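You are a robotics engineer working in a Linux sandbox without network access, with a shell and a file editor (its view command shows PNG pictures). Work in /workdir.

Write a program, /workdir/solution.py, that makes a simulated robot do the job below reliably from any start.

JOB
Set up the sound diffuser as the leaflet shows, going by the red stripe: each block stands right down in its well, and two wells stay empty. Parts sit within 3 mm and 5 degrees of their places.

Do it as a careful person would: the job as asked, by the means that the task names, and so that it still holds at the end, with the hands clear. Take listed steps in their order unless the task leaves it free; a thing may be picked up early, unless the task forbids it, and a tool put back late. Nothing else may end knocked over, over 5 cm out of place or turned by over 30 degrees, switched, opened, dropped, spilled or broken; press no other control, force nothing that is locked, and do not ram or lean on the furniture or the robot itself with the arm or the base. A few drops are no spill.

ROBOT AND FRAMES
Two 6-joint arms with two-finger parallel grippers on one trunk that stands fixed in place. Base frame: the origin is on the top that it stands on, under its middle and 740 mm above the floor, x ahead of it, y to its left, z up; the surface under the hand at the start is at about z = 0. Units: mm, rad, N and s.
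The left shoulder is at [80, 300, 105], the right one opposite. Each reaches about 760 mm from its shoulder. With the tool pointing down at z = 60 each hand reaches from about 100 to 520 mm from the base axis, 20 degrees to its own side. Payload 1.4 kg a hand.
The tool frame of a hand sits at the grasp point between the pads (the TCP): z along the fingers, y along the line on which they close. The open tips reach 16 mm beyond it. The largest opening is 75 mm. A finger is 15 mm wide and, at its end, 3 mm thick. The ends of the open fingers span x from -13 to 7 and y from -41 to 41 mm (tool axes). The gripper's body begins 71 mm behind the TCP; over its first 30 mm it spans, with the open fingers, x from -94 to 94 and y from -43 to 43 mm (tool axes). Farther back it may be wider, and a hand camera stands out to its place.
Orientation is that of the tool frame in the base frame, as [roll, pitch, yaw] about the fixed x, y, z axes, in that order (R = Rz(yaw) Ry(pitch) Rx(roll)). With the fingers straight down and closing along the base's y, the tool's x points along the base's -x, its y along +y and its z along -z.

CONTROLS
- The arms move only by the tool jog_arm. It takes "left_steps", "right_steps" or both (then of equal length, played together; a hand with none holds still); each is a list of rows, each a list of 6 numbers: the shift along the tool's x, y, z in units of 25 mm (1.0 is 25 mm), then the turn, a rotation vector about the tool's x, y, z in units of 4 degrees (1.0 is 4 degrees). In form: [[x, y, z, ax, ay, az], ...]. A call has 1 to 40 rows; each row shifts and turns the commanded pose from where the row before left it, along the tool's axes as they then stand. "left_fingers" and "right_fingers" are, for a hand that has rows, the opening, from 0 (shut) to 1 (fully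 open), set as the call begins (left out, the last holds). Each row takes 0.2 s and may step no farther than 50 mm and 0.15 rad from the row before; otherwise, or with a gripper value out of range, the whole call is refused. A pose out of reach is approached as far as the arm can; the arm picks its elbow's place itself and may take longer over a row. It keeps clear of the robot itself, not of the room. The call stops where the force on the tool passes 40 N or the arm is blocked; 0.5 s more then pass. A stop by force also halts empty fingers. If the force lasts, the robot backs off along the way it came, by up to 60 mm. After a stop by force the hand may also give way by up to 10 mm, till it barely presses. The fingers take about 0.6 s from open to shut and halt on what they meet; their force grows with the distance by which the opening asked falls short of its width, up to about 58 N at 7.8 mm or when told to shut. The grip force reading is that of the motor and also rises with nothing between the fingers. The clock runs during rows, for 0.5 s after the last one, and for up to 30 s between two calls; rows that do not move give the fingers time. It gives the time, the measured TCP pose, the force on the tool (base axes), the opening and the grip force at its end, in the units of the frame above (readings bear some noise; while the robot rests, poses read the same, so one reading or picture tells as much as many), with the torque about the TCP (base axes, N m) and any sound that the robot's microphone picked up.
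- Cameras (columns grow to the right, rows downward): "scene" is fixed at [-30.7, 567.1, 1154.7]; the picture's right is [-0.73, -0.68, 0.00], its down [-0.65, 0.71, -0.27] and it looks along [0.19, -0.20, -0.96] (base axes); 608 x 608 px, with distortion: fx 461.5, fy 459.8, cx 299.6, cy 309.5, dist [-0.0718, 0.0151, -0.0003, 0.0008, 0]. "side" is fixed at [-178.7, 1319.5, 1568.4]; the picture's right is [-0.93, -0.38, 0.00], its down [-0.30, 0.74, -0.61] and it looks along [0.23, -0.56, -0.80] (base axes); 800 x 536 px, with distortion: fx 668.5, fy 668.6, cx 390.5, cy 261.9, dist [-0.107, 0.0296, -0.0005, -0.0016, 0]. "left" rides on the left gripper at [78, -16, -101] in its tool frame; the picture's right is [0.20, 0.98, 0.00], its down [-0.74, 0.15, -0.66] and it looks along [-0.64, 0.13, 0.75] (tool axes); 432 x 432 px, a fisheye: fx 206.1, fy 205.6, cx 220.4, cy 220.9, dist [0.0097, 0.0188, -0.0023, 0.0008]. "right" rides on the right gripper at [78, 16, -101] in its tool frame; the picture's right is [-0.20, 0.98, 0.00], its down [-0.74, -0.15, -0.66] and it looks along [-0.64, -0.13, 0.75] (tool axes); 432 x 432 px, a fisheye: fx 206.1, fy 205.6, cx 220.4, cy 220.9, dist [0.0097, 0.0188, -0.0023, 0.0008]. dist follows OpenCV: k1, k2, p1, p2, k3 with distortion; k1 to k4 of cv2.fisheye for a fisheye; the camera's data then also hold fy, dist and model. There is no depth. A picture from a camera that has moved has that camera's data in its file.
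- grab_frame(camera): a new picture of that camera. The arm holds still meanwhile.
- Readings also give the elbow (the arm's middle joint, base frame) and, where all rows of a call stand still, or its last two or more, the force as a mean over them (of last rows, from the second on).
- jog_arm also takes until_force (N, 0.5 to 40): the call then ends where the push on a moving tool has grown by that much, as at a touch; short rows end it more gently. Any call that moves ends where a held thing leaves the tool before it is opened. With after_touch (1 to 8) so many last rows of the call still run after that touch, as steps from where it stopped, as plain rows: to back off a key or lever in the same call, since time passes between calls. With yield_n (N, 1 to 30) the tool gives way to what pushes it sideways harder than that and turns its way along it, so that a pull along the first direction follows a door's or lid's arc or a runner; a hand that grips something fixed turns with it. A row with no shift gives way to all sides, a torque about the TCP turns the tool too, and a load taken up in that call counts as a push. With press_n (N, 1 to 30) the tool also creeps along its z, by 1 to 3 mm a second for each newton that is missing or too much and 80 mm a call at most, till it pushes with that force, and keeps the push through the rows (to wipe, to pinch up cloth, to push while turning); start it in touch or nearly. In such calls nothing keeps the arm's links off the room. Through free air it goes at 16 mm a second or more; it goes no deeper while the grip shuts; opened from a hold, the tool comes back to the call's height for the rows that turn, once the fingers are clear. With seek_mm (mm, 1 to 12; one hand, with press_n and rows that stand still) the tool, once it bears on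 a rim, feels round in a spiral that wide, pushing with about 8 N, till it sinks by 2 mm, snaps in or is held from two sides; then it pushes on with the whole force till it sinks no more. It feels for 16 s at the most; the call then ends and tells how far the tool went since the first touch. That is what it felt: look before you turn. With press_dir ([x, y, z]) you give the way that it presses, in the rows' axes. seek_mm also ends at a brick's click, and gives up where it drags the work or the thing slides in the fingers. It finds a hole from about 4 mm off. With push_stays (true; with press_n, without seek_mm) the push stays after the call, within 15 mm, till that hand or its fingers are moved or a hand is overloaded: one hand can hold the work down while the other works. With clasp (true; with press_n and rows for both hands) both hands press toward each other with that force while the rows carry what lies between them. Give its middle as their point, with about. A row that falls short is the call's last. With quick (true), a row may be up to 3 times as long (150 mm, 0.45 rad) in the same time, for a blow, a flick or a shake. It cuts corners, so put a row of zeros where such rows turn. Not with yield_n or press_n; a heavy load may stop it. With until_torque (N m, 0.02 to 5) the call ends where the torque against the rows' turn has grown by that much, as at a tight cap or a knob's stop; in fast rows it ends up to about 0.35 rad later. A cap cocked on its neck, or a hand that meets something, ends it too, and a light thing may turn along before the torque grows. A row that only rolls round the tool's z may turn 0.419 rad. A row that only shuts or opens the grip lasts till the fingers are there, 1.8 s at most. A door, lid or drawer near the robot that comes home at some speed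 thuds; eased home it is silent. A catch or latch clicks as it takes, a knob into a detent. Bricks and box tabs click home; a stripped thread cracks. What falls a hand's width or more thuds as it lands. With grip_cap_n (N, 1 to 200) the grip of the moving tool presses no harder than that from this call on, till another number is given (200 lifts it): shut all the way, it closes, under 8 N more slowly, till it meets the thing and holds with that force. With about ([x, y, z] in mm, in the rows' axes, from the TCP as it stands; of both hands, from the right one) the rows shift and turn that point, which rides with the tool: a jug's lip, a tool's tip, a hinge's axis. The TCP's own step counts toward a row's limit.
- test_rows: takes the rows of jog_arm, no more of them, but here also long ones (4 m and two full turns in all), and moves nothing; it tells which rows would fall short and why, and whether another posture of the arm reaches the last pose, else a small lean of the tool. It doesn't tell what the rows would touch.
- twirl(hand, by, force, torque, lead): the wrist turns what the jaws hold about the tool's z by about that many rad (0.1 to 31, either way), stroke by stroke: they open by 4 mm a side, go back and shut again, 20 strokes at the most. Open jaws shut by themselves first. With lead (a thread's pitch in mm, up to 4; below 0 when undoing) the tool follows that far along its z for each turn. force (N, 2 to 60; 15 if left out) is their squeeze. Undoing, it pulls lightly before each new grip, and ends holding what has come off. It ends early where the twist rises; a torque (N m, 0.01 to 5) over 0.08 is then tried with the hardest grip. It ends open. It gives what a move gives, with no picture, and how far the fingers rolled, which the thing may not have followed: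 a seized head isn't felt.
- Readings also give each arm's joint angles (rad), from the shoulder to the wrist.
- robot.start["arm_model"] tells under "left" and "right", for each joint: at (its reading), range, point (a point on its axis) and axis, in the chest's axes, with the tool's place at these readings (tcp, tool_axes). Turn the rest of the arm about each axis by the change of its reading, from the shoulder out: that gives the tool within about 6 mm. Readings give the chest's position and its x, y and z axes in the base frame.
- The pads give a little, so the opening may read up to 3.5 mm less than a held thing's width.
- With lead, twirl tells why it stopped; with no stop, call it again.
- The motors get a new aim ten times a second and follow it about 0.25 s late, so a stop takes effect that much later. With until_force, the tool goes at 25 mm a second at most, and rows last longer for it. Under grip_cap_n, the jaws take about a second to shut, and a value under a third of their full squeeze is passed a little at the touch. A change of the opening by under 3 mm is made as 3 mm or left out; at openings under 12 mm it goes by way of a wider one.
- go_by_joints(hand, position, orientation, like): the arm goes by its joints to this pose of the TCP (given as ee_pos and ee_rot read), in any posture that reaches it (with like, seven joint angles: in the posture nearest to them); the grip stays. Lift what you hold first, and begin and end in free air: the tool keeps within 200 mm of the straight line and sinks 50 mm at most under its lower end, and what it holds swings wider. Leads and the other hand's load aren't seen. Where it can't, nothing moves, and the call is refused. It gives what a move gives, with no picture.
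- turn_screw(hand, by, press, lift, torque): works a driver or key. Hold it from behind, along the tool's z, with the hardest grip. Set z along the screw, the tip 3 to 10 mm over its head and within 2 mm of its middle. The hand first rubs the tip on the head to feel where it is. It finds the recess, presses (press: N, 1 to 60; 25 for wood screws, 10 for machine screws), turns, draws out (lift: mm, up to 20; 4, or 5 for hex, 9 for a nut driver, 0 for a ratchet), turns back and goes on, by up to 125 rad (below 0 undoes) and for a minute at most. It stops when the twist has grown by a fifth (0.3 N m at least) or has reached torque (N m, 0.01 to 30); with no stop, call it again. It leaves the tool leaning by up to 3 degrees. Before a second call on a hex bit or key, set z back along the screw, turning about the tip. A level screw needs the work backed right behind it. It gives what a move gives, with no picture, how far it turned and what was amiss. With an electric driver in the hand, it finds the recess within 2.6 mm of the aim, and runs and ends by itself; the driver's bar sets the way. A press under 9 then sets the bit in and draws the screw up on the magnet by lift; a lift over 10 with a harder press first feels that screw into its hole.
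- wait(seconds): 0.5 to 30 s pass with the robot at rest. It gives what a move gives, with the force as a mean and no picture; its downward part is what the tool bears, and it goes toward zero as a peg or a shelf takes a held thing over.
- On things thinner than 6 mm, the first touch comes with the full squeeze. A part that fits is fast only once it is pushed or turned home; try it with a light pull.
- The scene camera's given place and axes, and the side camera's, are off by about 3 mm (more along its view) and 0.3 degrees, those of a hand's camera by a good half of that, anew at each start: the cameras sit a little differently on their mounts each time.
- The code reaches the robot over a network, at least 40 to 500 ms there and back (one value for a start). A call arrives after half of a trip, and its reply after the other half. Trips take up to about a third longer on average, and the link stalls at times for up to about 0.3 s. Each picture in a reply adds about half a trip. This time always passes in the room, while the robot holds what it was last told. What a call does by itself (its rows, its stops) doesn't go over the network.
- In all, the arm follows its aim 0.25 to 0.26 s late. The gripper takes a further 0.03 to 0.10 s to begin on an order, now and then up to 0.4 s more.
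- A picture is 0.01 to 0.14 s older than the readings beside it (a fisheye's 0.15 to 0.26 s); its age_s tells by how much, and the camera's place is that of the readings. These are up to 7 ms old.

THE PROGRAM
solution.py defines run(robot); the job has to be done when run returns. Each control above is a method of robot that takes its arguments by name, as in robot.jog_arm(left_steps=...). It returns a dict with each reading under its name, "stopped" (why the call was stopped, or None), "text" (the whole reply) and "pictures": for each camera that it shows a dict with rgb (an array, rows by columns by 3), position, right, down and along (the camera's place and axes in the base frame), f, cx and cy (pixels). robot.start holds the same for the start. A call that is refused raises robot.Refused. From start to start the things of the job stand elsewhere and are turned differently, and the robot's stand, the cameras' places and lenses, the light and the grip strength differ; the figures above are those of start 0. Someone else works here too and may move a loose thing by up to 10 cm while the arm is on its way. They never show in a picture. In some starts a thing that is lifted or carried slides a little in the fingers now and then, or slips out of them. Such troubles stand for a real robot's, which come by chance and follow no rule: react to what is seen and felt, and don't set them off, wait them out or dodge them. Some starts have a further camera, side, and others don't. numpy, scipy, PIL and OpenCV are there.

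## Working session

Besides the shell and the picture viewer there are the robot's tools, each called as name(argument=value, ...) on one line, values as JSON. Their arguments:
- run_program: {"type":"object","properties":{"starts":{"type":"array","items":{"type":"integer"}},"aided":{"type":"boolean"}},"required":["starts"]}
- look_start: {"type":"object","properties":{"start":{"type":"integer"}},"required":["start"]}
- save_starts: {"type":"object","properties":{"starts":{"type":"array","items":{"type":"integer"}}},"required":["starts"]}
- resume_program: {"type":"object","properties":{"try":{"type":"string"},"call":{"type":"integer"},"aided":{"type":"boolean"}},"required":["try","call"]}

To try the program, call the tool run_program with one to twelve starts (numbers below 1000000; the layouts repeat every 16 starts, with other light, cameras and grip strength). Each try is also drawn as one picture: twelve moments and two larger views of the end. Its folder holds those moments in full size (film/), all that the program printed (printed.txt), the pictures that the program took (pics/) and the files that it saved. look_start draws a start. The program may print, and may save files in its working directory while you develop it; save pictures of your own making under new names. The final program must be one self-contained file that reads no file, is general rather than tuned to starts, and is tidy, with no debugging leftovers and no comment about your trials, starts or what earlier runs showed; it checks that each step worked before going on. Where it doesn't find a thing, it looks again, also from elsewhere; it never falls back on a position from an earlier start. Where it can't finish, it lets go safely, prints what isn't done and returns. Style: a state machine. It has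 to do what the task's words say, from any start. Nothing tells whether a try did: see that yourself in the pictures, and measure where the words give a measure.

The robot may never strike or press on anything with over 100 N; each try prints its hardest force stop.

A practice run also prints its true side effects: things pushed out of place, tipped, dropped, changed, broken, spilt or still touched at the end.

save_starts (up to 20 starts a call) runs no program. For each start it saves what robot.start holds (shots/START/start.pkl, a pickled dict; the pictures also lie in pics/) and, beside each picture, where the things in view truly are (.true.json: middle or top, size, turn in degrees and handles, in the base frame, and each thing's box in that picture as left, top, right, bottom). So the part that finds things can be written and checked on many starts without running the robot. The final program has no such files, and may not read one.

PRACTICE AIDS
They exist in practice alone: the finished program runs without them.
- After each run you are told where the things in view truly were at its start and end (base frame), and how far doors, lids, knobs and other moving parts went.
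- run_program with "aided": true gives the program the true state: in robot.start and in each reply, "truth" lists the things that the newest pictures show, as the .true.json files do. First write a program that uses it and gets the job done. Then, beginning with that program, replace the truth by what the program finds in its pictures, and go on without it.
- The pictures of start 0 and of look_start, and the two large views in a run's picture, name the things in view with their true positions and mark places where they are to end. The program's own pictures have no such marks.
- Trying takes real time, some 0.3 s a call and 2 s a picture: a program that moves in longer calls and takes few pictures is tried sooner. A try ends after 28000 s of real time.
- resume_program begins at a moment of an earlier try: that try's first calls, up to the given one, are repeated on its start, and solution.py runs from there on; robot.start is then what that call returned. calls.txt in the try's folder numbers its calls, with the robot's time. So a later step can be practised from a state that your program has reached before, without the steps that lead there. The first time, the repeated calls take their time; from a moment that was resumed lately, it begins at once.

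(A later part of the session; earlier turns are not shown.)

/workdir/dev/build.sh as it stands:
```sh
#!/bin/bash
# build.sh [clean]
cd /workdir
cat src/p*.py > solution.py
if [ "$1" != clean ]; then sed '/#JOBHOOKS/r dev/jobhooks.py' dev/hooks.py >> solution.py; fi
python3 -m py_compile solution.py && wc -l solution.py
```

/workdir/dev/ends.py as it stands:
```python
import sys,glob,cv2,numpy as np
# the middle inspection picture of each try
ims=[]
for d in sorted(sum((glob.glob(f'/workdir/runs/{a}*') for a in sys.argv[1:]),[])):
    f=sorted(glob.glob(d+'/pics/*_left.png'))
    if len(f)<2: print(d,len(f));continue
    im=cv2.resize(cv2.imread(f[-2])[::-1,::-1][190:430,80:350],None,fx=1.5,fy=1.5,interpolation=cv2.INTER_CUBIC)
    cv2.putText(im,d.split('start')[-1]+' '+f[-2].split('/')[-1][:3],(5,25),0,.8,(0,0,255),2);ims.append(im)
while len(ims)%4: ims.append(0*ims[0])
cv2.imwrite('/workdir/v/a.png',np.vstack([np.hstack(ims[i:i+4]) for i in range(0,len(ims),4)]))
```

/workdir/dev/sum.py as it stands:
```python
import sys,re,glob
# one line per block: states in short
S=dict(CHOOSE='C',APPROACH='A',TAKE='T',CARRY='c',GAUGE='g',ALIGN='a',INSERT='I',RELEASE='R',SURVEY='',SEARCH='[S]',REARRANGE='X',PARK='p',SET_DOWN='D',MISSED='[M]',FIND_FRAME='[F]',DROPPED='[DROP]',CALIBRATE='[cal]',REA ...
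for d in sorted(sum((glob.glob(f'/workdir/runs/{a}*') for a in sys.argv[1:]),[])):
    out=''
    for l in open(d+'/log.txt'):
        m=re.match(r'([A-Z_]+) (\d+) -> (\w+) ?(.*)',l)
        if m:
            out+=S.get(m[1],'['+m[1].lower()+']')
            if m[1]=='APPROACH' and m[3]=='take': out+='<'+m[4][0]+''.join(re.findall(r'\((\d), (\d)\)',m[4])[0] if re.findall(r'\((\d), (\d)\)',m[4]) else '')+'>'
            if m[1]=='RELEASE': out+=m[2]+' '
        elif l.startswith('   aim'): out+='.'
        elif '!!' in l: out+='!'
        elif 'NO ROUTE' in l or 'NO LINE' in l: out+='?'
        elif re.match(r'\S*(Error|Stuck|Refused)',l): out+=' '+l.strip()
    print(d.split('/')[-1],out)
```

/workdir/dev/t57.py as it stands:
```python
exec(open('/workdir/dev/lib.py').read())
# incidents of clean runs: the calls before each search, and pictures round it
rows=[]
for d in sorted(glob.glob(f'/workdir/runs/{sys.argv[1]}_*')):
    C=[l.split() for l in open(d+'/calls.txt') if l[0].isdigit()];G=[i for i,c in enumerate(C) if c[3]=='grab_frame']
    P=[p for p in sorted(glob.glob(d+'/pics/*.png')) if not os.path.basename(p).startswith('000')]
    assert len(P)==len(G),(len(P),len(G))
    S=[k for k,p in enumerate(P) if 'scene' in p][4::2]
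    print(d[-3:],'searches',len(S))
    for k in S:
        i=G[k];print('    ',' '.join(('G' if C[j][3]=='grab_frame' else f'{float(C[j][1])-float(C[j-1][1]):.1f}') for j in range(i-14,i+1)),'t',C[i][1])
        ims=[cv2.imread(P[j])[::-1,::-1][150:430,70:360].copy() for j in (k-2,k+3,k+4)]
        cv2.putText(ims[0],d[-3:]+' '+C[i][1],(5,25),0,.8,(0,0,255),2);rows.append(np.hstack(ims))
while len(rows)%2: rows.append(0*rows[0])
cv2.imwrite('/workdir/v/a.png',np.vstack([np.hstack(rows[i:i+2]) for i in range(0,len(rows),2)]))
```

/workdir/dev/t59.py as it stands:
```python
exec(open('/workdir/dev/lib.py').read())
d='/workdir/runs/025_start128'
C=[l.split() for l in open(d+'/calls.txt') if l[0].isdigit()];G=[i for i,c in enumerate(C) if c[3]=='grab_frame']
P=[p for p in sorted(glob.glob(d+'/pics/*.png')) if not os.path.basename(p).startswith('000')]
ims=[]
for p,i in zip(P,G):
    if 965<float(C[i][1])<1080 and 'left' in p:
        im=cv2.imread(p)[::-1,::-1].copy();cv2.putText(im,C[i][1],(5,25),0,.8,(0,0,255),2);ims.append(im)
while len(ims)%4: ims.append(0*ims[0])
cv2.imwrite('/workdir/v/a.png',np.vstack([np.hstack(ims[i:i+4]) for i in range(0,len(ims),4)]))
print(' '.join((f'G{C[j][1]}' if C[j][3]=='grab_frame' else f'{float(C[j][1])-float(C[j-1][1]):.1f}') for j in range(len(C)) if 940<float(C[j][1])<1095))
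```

```bash
cd /workdir && python3 dev/sum.py 027 && grep -H '!!' runs/027_*/log.txt | cut -c1-220; python3 dev/t57.py 027 && cp v/a.png v/b.png && python3 dev/ends.py 027
```

```text
027_start136 [F][cal][read]CA<w13>Tc.g..aIR64 CA<w01>Tc.g.aIR79 CA<w24>Tc.g..aIR99 CA<w31>Tc.g.aIR114 CA<w20>Tc.g.aIR131 CA<o33>Tc.g..aIR148 CA<o10>Tc.g..aIR167 CA<o04>Tc.g..aIR187 CA<o12>Tc.g.aIR203 CA<t30>Tc.g..aIR222 CA<t34>Tc.g..aIR240 CA<t23>Tc.g..aIR259 CA<t11>Tc.g....aIR281 CA<b32>Tc.g.aIR297 CA<b03>Tc.g...aIR316 CA<b00>Tc.g...aIR336 CA<b21>Tc.g..aIR356 CA<b14>Tc.g...aIR377 C[inspect][fin]
027_start137 [F][cal][read]CA<w01>Tc.g.aIR62 CA<w13>Tc.g.aIR78 CA[M]?[S]CA<w24>Tc.g.aIR110 CA<w31>Tc.g.aIR126 CA<w20>Tc.g..aIR144 CA<o10>Tc..gc.g.aIR164 CA<o04>Tc.g.aIR181 CA<o33>Tc.g.aIR198 CA<o12>Tc.g..aIR216 CA<t30>Tc..gc.g.aIR237 CA<t34>Tc.g....aIR258 CA<t23>Tc..gc.g.aIR279 CA<t11>Tc.g....aIc.g.aIR308 CA<b32>Tc..gc.g.aIR329 CA<b03>Tc.g...aIR349 CA<b21>Tc.g...aIc..gc.g..aIc..gc.g.aIR396 CA<b00>Tc.g..ac.g..aIR423 CA<b14>Tc.g...aIR445 C[inspect][fin]
027_start138 [F][cal][read]CA<w01>Tc.g.aIR62 CA<w13>Tc.g.aIR78 CA<w24>Tc.g.aIR94 CA<w31>Tc..gc.g.aIR113 CA<w20>Tc.g.aIR130 CA[M][S]CA<o10>Tc.g.aIR162 CA<o33>Tc.g.aIR179 CA<o04>Tc.g.aIR196 CA<o12>Tc.g.aIR211 CA<t30>Tc.g.aIR227 CA<t23>Tc.g.aIR242 CA<t34>Tc.g...aIR263 CA<t11>Tc.g..aIR282 CA<b32>Tc.g.aIR298 CA<b03>Tc.g..aIR316 CA<b00>Tc.g..aIR334 CA<b21>Tc..gc.g.aIR356 CA<b14>Tc.g....aIR379 C[inspect][fin]
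027_start139 [F][cal][read]CA<w01>Tc.g.aIR61 CA<w20>Tc.g.aIR77 CA<w31>Tc.g.aIR94 CA<w13>Tc.g.aIR110 CA<w24>Tc.g..aIR128 CA<o04>Tc.g..aIR147 CA<o33>Tc.g..aIR166 CA<o10>Tc.g..aIR183 CA<o12>Tc.g.aIR198 CA<t30>Tc.g..aIR217 CA<t34>Tc.g.aIR233 CA<t23>Tc.g...aIR254 CA<t11>Tc.g..aIR274 CA<b32>Tc.g.aIR290 CA<b03>Tc.g..aIR308 CA<b21>Tc.g..aIR328 CA<b00>Tc.g.....aIR352 CA<b14>Tc.g.aIR369 C[inspect][fin]
027_start140 [F][cal][read]CA<w13>Tc.g.aIR61 CA[M]?[S]CA<w24>Tc.g.aIR93 CA<w01>Tc.g.aIR109 CA<w31>Tc.g..aIR127 CA<w20>Tc.g.aIR143 CA<o33>Tc.g..aIR160 CA<o10>Tc.g.aIR177 CA<o04>Tc.g.aIR195 CA<o12>Tc.g.aIR211 CA<t30>Tc.g....aIR234 CA<t34>Tc.g..aIR251 CA<t23>Tc.g.aIR268 CA<t11>Tc.g...aIc.g.aIR294 CA<b32>Tc.g..aIR313 CA<b03>Tc.g...aIR333 CA<b00>Tc.g.aIR349 CA<b21>Tc.g..aIR369 CA<b14>Tc.g.aIR386 C[inspect][fin]
027_start141 [F][cal][read]CA<w01>Tc.g..aIR64 CA<w24>Tc.g.aIR80 CA<w20>Tc.g.aIR96 CA<w31>Tc.g.aIR113 CA<w13>Tc.g.aIR128 CA<o10>Tc.g.aIR143 CA<o04>Tc.g.aIR161 CA<o33>Tc.g.aIR178 CA<o12>Tc.g.aIR193 CA<t30>Tc.g..aIR211 CA<t34>Tc.g..aIR229 CA<t23>Tc.g.aIR246 CA<t11>Tc.g....aIc.g.aIR276 CA<b32>Tc.g..aIR295 CA<b03>Tc.g.aIR311 CA<b21>Tc.g.aIR329 CA<b00>Tc.g...aIR350 CA<b14>Tc.g..aIR369 C[inspect][fin]
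027_start142 [F][cal][read]CA<w24>Tc.g.aIR61 CA<w31>Tc.g.aIR77 CA<w20>Tc.g..aIR96 CA<w01>Tc.g.aIR112 CA<w13>Tc.g.aIR130 CA<o33>Tc.g....aIR152 CA<o10>Tc..gc.g.aIR173 CA<o12>Tc.g.aIR191 CA<o04>Tc.g.aIR206 CA<t30>Tc.g.aIR222 CA<t23>Tc.g.aIR237 CA<t34>Tc.g...aIR259 CA<t11>Tc.g..aIc.g..aIR285 CA<b32>Tc.g.aIR302 CA<b03>Tc.g..aIR320 CA<b00>Tc.g...aIR340 CA<b21>Tc.g....aIR364 CA<b14>Tc.g....aIR387 C[inspect][fin]
027_start143 [F][cal][read]CA<w01>Tc.g..aIR63 CA<w24>Tc.g.aIR79 CA<w20>Tc.g..aIR97 CA<w31>Tc.g.aIR114 CA<w13>Tc.g.aIR130 CA<o10>Tc.g.aIR147 CA[M][S]CA<o04>Tc.g.aIR180 CA<o33>Tc.g..aIR199 CA<o12>Tc.g..aIR218 CA<t30>Tc.g..aIR236 CA<t34>Tc.g...aIR255 CA<t23>Tc.g..aIR274 CA<t11>Tc.g..aIR293 CA<b32>Tc.g..aIR313 CA<b03>Tc.g...aIR332 CA<b00>Tc.g..aIR351 CA<b21>Tc.g.aIR370 CA<b14>Tc.g..aIR389 C[inspect][fin]
027_start144 [F][cal][read]CA<w01>Tc.g.aIR61 CA<w20>Tc.g..aIR79 CA<w31>Tc.g.aIR96 CA<w13>Tc.g.aIR112 CA<w24>Tc.g..aIR129 CA<o10>Tc.g.aIR146 CA<o33>Tc.g..aIR166 CA<o04>Tc.g..aIR186 CA<o12>Tc.g..aIR204 CA<t30>Tc.g...aIR225 CA<t34>Tc.g..aIR242 CA<t23>Tc.g..aIR261 CA<t11>Tc.g.aIR278 CA<b32>Tc.g.aIR294 CA<b03>Tc.g..aIR311 CA<b00>Tc.g.aIR329 CA<b21>Tc.g..aIR349 CA<b14>Tc.g...aIR371 C[inspect][fin]
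027_start145 [F][cal][read]CA<w24>Tc.g.aIR61 CA<w20>Tc.g..aIR79 CA<w31>Tc.g.aIR95 CA<w13>Tc..gc.g.aIR114 CA<w01>Tc.g.aIR130 CA<o10>Tc.g.aIR145 CA<o04>Tc..gc.g.aIR166 CA<o33>Tc..gc.g..aIR189 CA<o12>Tc.g.aIR207 CA<t30>Tc.g.aIR223 CA<t34>Tc.g.aIR238 CA<t23>Tc.g...aIR259 CA<t11>Tc.g.aIR275 CA<b32>Tc.g....aIR299 CA<b03>T!c[DROP][S]CA<b03>Tc.g.aIR339 CA<b21>T!c[DROP][S]CA<b21>Tc.g..aIR381 CA<b00>Tc.g..aIR399 CXA<b>TcpgcpgDCA<b14>Tc.g...aIR440 C[inspect][fin]
027_start146 [F][cal][read]CA<w24>Tc.g.aIR61 CA<w20>Tc.g.aIR78 CA<w01>Tc.g.aIR95 CA<w31>Tc.g.aIR112 CA<w13>Tc.g.aIR128 CA<o33>Tc..gc.g.aIR147 CA<o10>Tc.g.aIR164 CA<o04>T!c[DROP][S]CA<o04>Tc.g.aIR204 CXA<o>TcpgcpgDCXA[M][S]CXA<o>TcpgDCA<o12>Tc.g.aIR271 CA<t30>Tc.g..aIR289 CA<t34>Tc.g..aIR307 CA<t23>T!c[DROP][S]CA<t23>Tc.g.aIR346 CA<t11>Tc.g.aIR362 CA<b32>Tc..gc.g.aIR383 CA<b03>Tc.g..aIR400 CA<b00>Tc.g.....aIR424 CA<b21>Tc.g.aIR443 CA<b14>Tc.g...aIc.g..aIR474 C[inspect][fin]
027_start147 [F][cal][read]CA<w01>Tc.g.aIR61 CA<w24>Tc.g..aIR79 CA<w20>T!c[DROP]?[S]CA<w20>Tc.g..aIR118 CA[M][S]CA<w13>Tc.g.aIR151 CA<w31>Tc.g.aIR167 CA<o10>Tc.g..aIR184 CA<o04>Tc..gc.g..aIR208 CA[M][S]CA<o33>Tc.g..aIR244 CA<o12>Tc.g.aIR262 CA<t30>Tc.g..aIR281 CA<t34>Tc.g..aIR298 CA<t23>Tc.g.aIR315 CA<t11>Tc.g.aIR333 CA<b32>Tc.g.aIR349 CA<b03>T!c[DROP][S]CA<b03>Tc.g.aIR388 CA<b21>Tc.g.aIR406 CA<b00>Tc.!.gc.g..aIR429 CA<b14>Tc.g..aIR449 C[inspect][fin]
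runs/027_start145/log.txt:   !! 307 jog_arm {'stopped': 'stopped in row 6 (left hand): the held thing left the tool; the commanded pose is now the measured one', 'stopped in row 6 (left hand)': 'the held thing left the t
runs/027_start145/log.txt:   !! 346 jog_arm {'stopped': 'stopped in row 6 (left hand): the held thing left the tool; the commanded pose is now the measured one', 'stopped in row 6 (left hand)': 'the held thing left the t
runs/027_start146/log.txt:   !! 172 jog_arm {'stopped': 'stopped in row 6 (left hand): the held thing left the tool; the commanded pose is now the measured one', 'stopped in row 6 (left hand)': 'the held thing left the t
runs/027_start146/log.txt:   !! 315 jog_arm {'stopped': 'stopped in row 5 (left hand): the held thing left the tool; the commanded pose is now the measured one', 'stopped in row 5 (left hand)': 'the held thing left the t
runs/027_start147/log.txt:   !! 87 jog_arm {'stopped': 'stopped in row 5 (left hand): the held thing left the tool; the commanded pose is now the measured one', 'stopped in row 5 (left hand)': 'the held thing left the to
runs/027_start147/log.txt:   !! 356 jog_arm {'stopped': 'stopped in row 5 (left hand): the held thing left the tool; the commanded pose is now the measured one', 'stopped in row 5 (left hand)': 'the held thing left the t
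runs/027_start147/log.txt:   !! 416 jog_arm {'left hand out of reach, approached as far as the arm can': 'row 6 (row 6: joint 4 at its end (1 is at the shoulder); short by 4.0 mm and 0.017 rad)'}
136 searches 0
137 searches 1
     8.9 4.1 G 3.8 G 4.8 1.4 3.6 G 3.7 8.6 G 6.1 G G t 313.0
138 searches 1
     3.9 G 2.0 3.5 G 4.6 1.5 3.7 G 3.5 4.6 G 6.1 G G t 450.2
139 searches 0
140 searches 1
     9.2 5.1 G 3.9 G 4.7 1.6 3.9 G 4.3 8.4 G 6.2 G G t 261.5
141 searches 0
142 searches 0
143 searches 1
     G 2.3 3.7 G 5.0 1.6 4.0 G 3.6 9.1 4.1 G 8.7 G G t 556.8
144 searches 0
145 searches 2
     1.4 3.4 G 3.0 7.5 G 3.4 1.6 3.4 1.4 2.3 1.4 4.2 G G t 933.0
     4.5 1.4 3.4 G 2.7 8.6 G 3.4 3.9 1.4 2.5 1.4 4.6 G G t 1046.7
146 searches 3
     1.4 3.4 G 2.6 8.8 3.8 G 3.6 3.8 1.4 2.0 1.6 6.8 G G t 557.2
     11.8 1.9 G 4.6 1.3 3.4 G 5.6 8.7 3.4 G 9.3 1.2 G G t 745.2
     1.4 3.4 G 2.5 8.7 2.8 G 3.5 3.8 1.4 2.2 1.6 5.2 G G t 1001.6
147 searches 4
     1.3 3.6 G 3.4 8.8 3.2 G 3.6 3.8 1.3 1.6 1.6 8.2 G G t 309.8
     4.4 G 3.4 G 4.3 1.4 3.3 G 2.7 8.7 1.0 G 5.6 G G t 412.1
     3.4 G 3.2 G 4.3 1.6 3.3 G 2.7 8.7 3.7 G 8.2 G G t 660.7
     4.4 1.3 3.4 G 2.9 7.6 G 3.3 3.8 1.3 2.4 1.4 4.1 G G t 1069.6
```

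View /workdir/v/a.png

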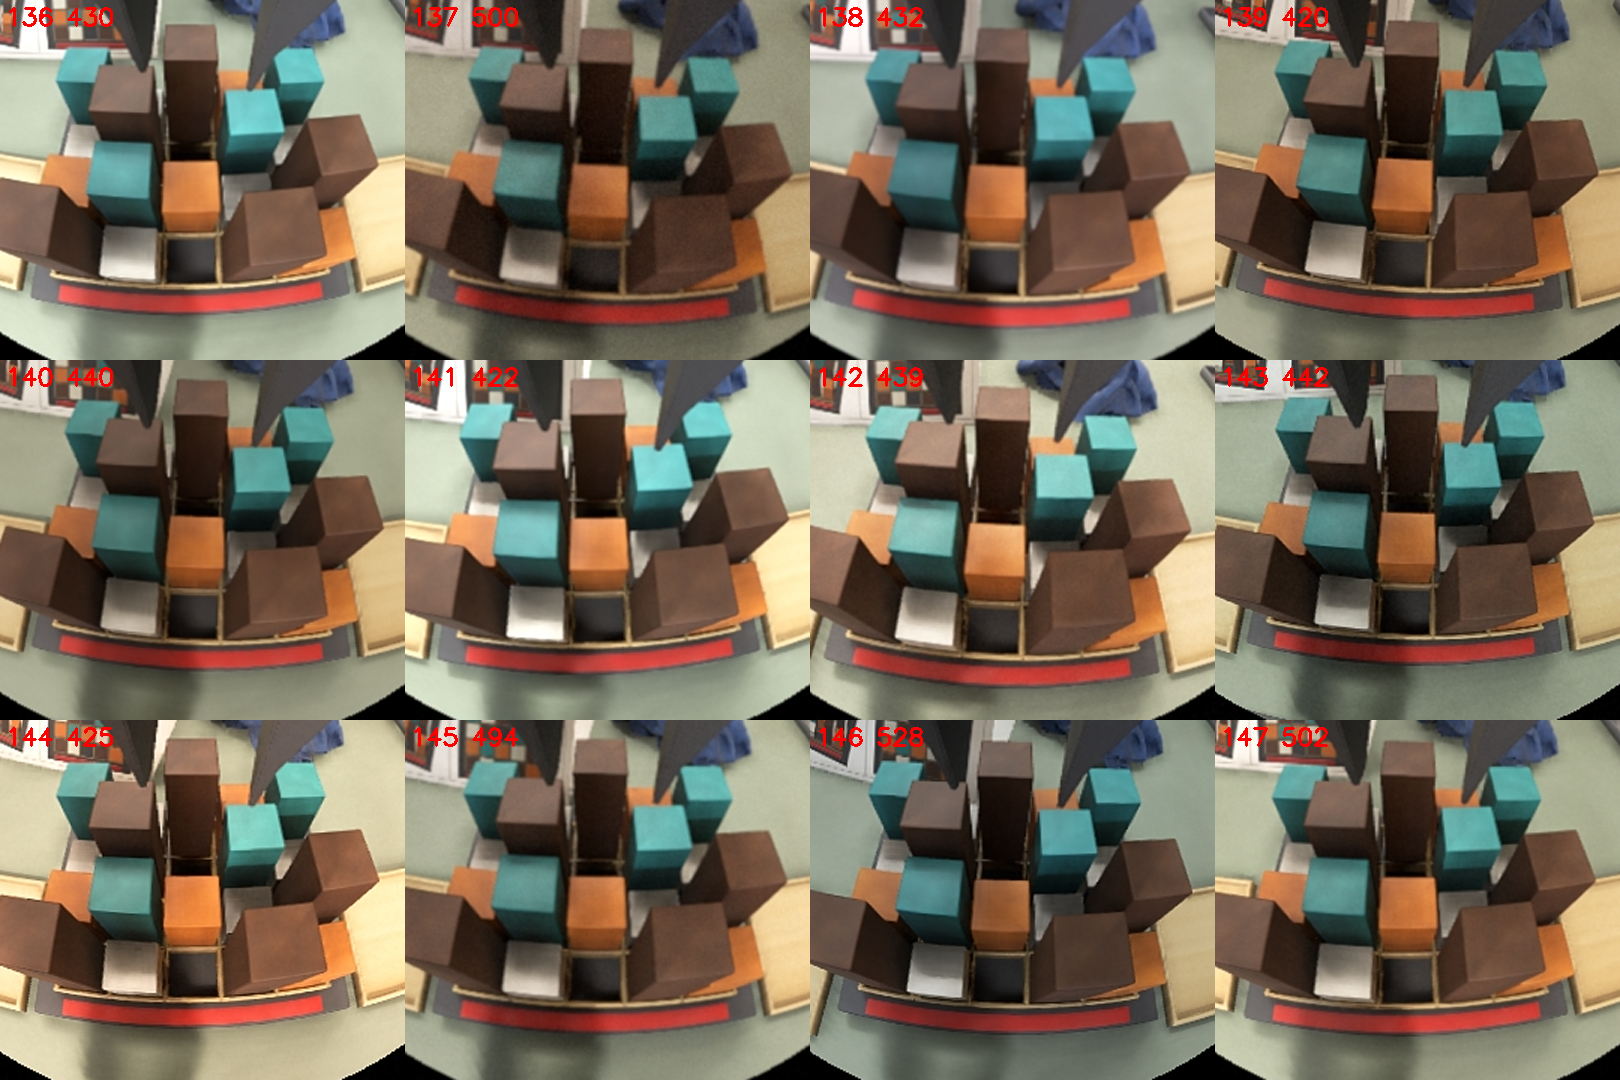

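View /workdir/v/b.png

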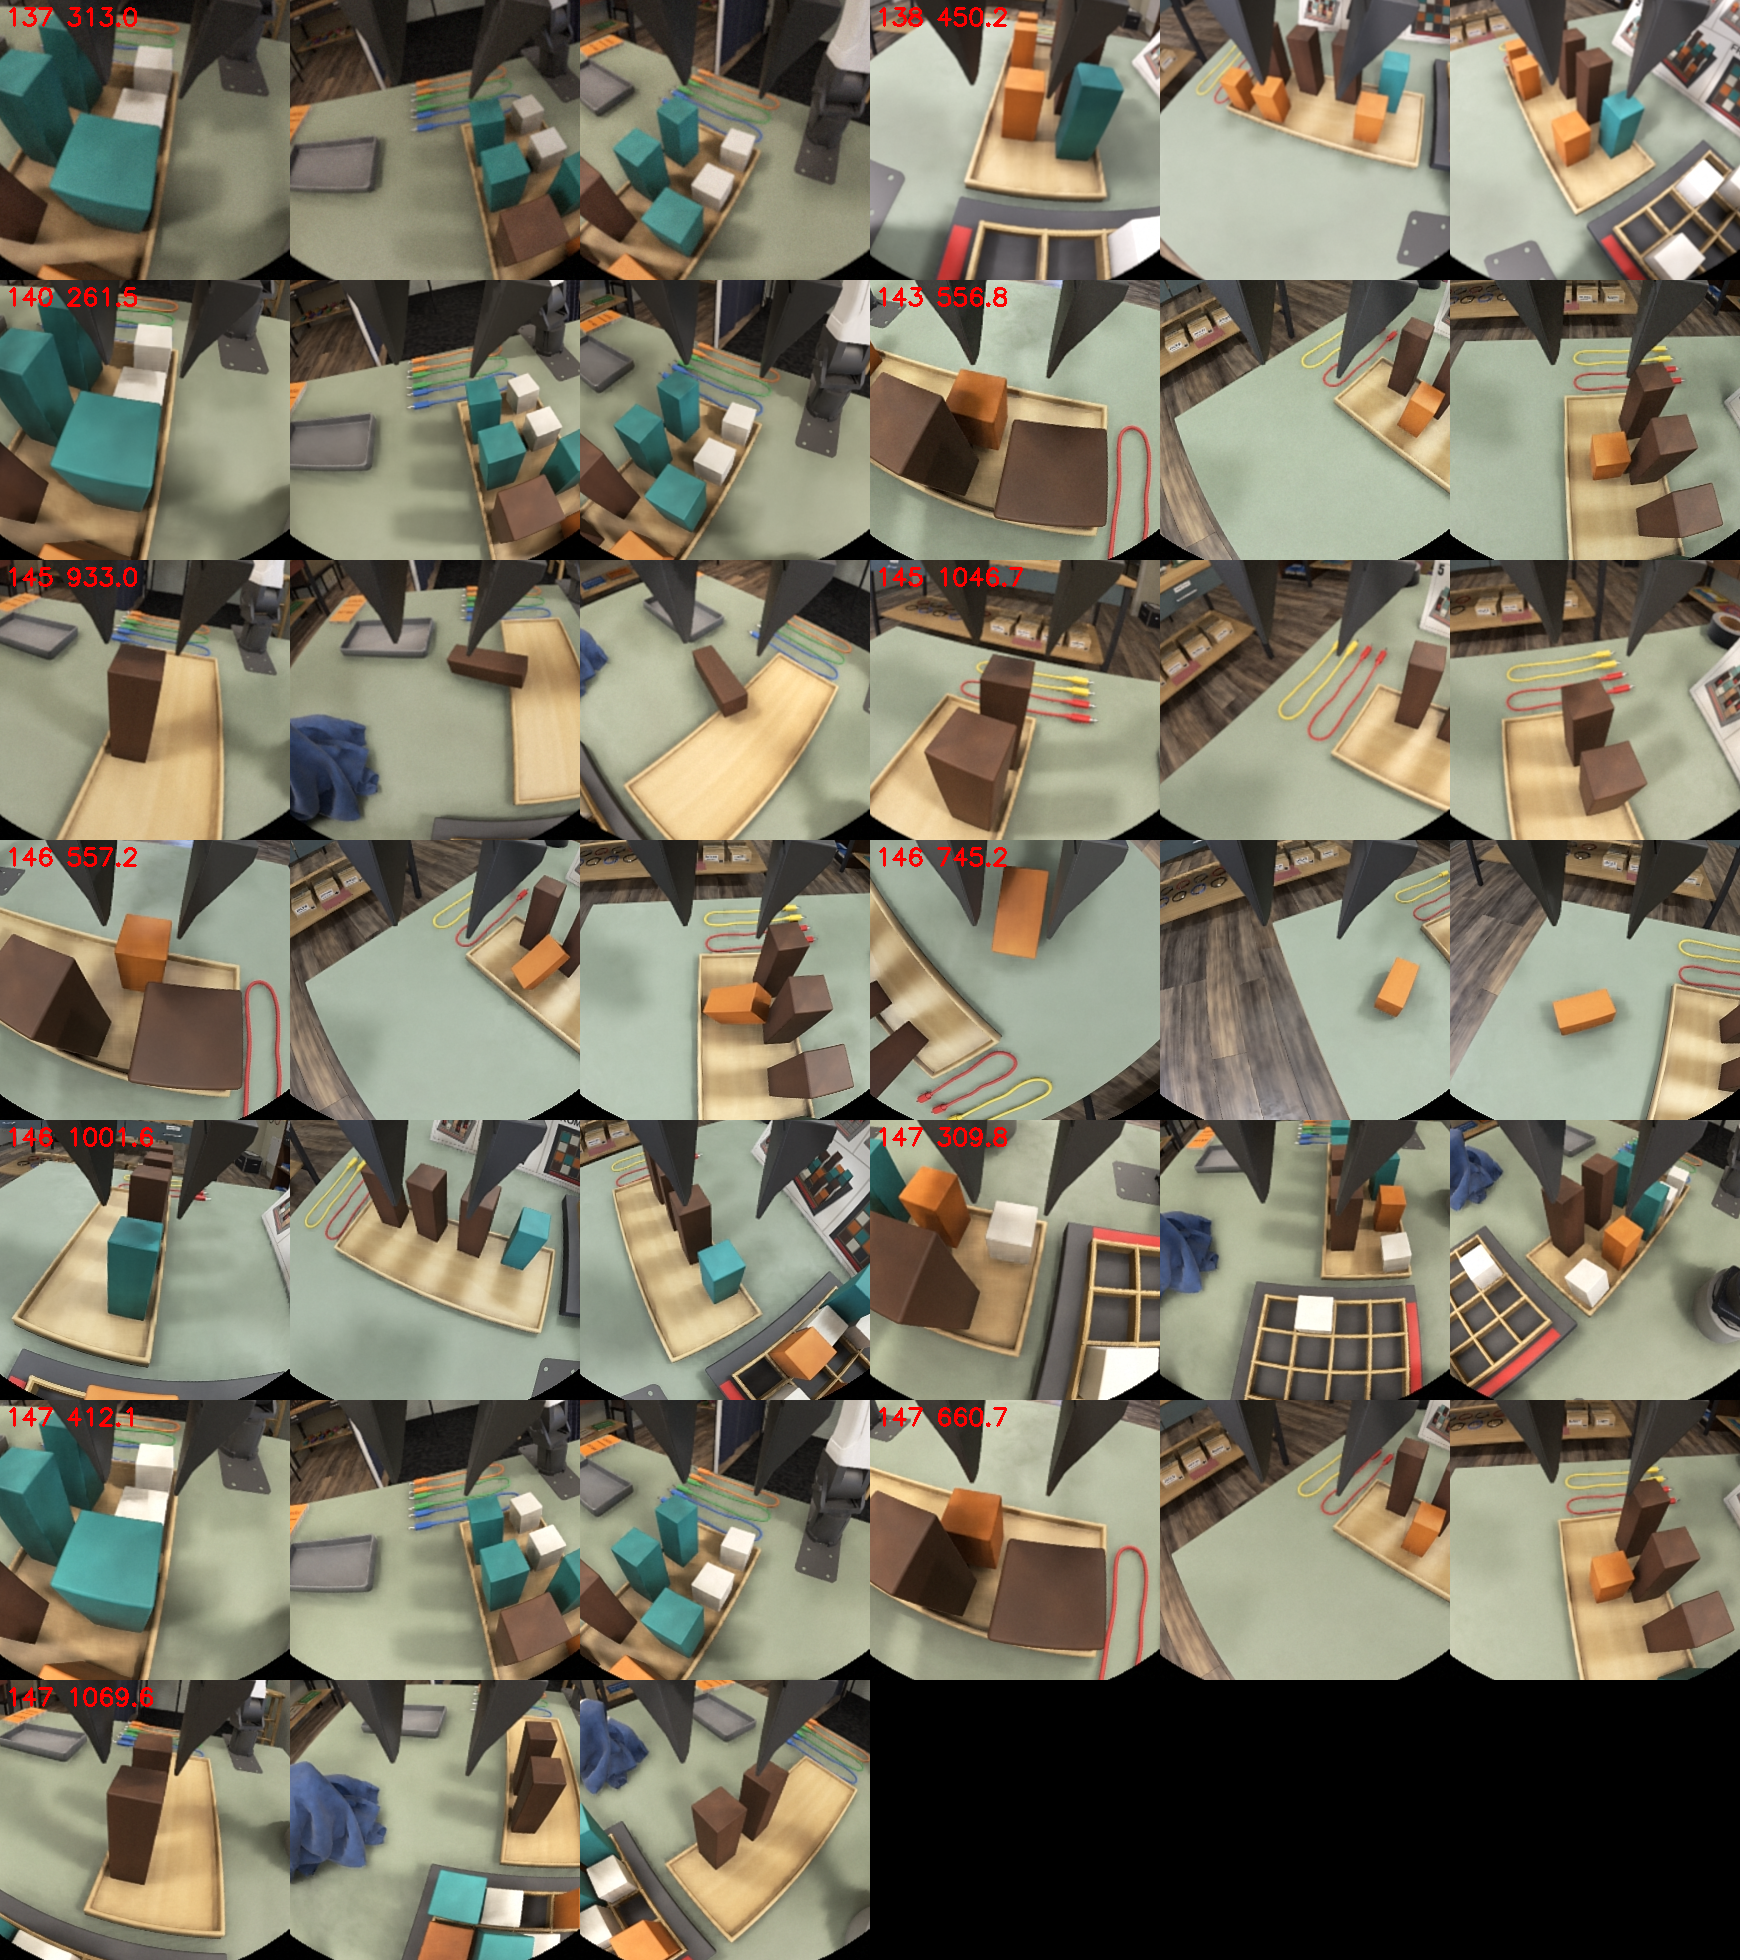

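```bash
cd /workdir && dev/build.sh clean && md5sum solution.py && awk 'length>100' solution.py; grep -nE "open\(|pickle|truth\"|imwrite|hook|TODO|debug" solution.py; grep -n "print(" solution.py; sed -n 1,22p solution.py
```

```text
2187 solution.py
7d7f2dd3489ea9072a1b5d7297e54a52  solution.py
1721:                print("Stopped:", trouble)
2178:            print("Not done: no block has been set.")
2180:            print(f"Not done: the {world.plan[row, col]} block in row {row + 1} from the stripe,",
2183:            print(f"Done: all {len(world.seated)} blocks stand in their wells.")
"""Sets up the sound diffuser as its leaflet shows.

The left hand reads the plan from the leaflet, calibrates its own joints on the
frame's grid and then sets the blocks in the leaflet's order, short ones first.
Every grasp and every insertion is guided and checked by fitting box models of
the things to the pictures. The job itself is the state machine at the end.

Units: mm, rad, N. Poses are 4 x 4 matrices in the base frame.
"""
import collections
import functools
import itertools

import cv2
import numpy as np
from scipy import ndimage
from scipy.optimize import linear_sum_assignment
from scipy.spatial.transform import Rotation

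DEG = np.pi / 180

# The kit. The frame's x axis points away from its red stripe, its y axis to the left.
```

run_program(starts=[128], aided=false)

```text
start 128: the program ran to its end; ended at 1240 s after 430 calls; force stops 0; side effects: none; picture: runs/028_start128/film.png
truly, at the start (base frame, mm): diffuser frame middle [260.0, 260.0, 20.0], turned -90.0 degrees; short block middle [181.0, 499.0, 28.0], turned -95.0 degrees; short block middle [181.0, 88.0, 28.0], turned -88.0 degrees; short block middle [181.0, 566.0, 28.0], turned -92.0 degrees; short block middle [181.0, -180.0, 28.0], turned -85.0 degrees; short block middle [181.0, -113.0, 28.0], turned -89.0 degrees; medium block middle [181.0, 432.0, 40.0], turned -93.0 degrees; medium block middle [181.0, 633.0, 40.0], turned -86.0 degrees; medium block middle [181.0, 700.0, 40.0], turned -90.0 degrees; medium block middle [181.0, 21.0, 40.0], turned -94.0 degrees; long block middle [181.0, -46.0, 53.0], turned -87.0 degrees; long block middle [251.0, 466.0, 53.0], turned -91.0 degrees; long block middle [251.0, -146.0, 53.0], turned -95.0 degrees; long block middle [251.0, -79.0, 53.0], turned -88.0 degrees; extra long block middle [251.0, 600.0, 65.0], turned -92.0 degrees; extra long block middle [251.0, 667.0, 65.0], turned -85.0 degrees
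truly, at the end (base frame, mm): diffuser frame middle [260.0, 260.0, 20.0], turned -90.0 degrees; short block middle [199.0, 301.0, 48.0], turned 180.0 degrees; short block middle [240.0, 219.0, 48.0], turned 90.0 degrees; short block middle [280.0, 342.0, 48.0], turned 90.0 degrees; short block middle [322.0, 301.0, 48.0], turned 0.0 degrees; short block middle [281.0, 178.0, 48.0], turned 0.0 degrees; medium block middle [321.0, 219.0, 60.0], turned -90.0 degrees; medium block middle [198.0, 178.0, 60.0], turned 0.0 degrees; medium block middle [239.0, 342.0, 60.0], turned 89.0 degrees; medium block middle [239.0, 260.0, 60.0], turned 0.0 degrees; long block middle [322.0, 178.0, 73.0], turned -91.0 degrees; long block middle [281.0, 219.0, 73.0], turned -180.0 degrees; long block middle [322.0, 342.0, 73.0], turned 0.0 degrees; long block middle [240.0, 301.0, 73.0], turned 90.0 degrees; extra long block middle [199.0, 219.0, 85.0], turned 180.0 degrees; extra long block middle [281.0, 301.0, 85.0], turned 180.0 degrees
Done: all 18 blocks stand in their wells.
```

```bash
cd /workdir && python3 dev/t57.py 028; sed -e 's/025_start128/028_start128/; s/965</900</; s/<1080/<1200/; s/940</900</; s/<1095/<1200/' -e 's/im=cv2.imread(p)\[::-1,::-1\].copy()/im=cv2.resize(cv2.imread(p)[::-1,::-1][170:],None,fx=.8,fy=.8)/' dev/t59.py > dev/t63.py && python3 dev/t63.py
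```

```text
128 searches 2
     1.8 3.3 G 3.2 G 4.2 1.4 3.6 G 2.1 7.1 G 6.5 G G t 627.4
     4.4 1.4 3.3 G 3.3 5.9 G 3.3 4.0 1.4 1.8 1.6 5.0 G G t 908.5
1.8 1.6 5.0 G908.3 G908.5 8.6 3.2 G920.4 G920.5 10.0 2.0 G932.6 4.4 G937.1 4.4 G941.6 6.8 8.7 2.6 G959.7 3.4 3.8 1.4 8.7 G977.1 1.9 1.5 3.6 G984.2 4.2 1.4 3.3 G993.2 3.0 7.7 G1003.9 3.5 3.8 1.3 9.0 1.3 G1022.9 2.1 3.6 G1028.7 4.1 1.4 3.4 G1037.7 2.7 7.4 G1047.9 3.3 3.9 1.4 8.9 1.0 G1066.5 1.8 1.6 3.6 G1073.5 4.3 1.3 3.4 G1082.6 2.5 7.9 G1093.1 3.6 1.4 3.3 1.4 8.8 1.2 G1112.8 3.9 G1116.7 4.5 G1121.3 1.8 1.6 1.5 3.6 G1129.9 4.4 1.3 3.4 G1139.1 2.2 6.6 G1148.0 3.3 4.0 1.4 8.9 0.8 G1166.5 3.4 G1170.0 2.4 2.0 3.8 G1178.3 3.2 G1181.5 4.3 5.0 G1190.9 3.1 1.8 4.0 G1199.8
```

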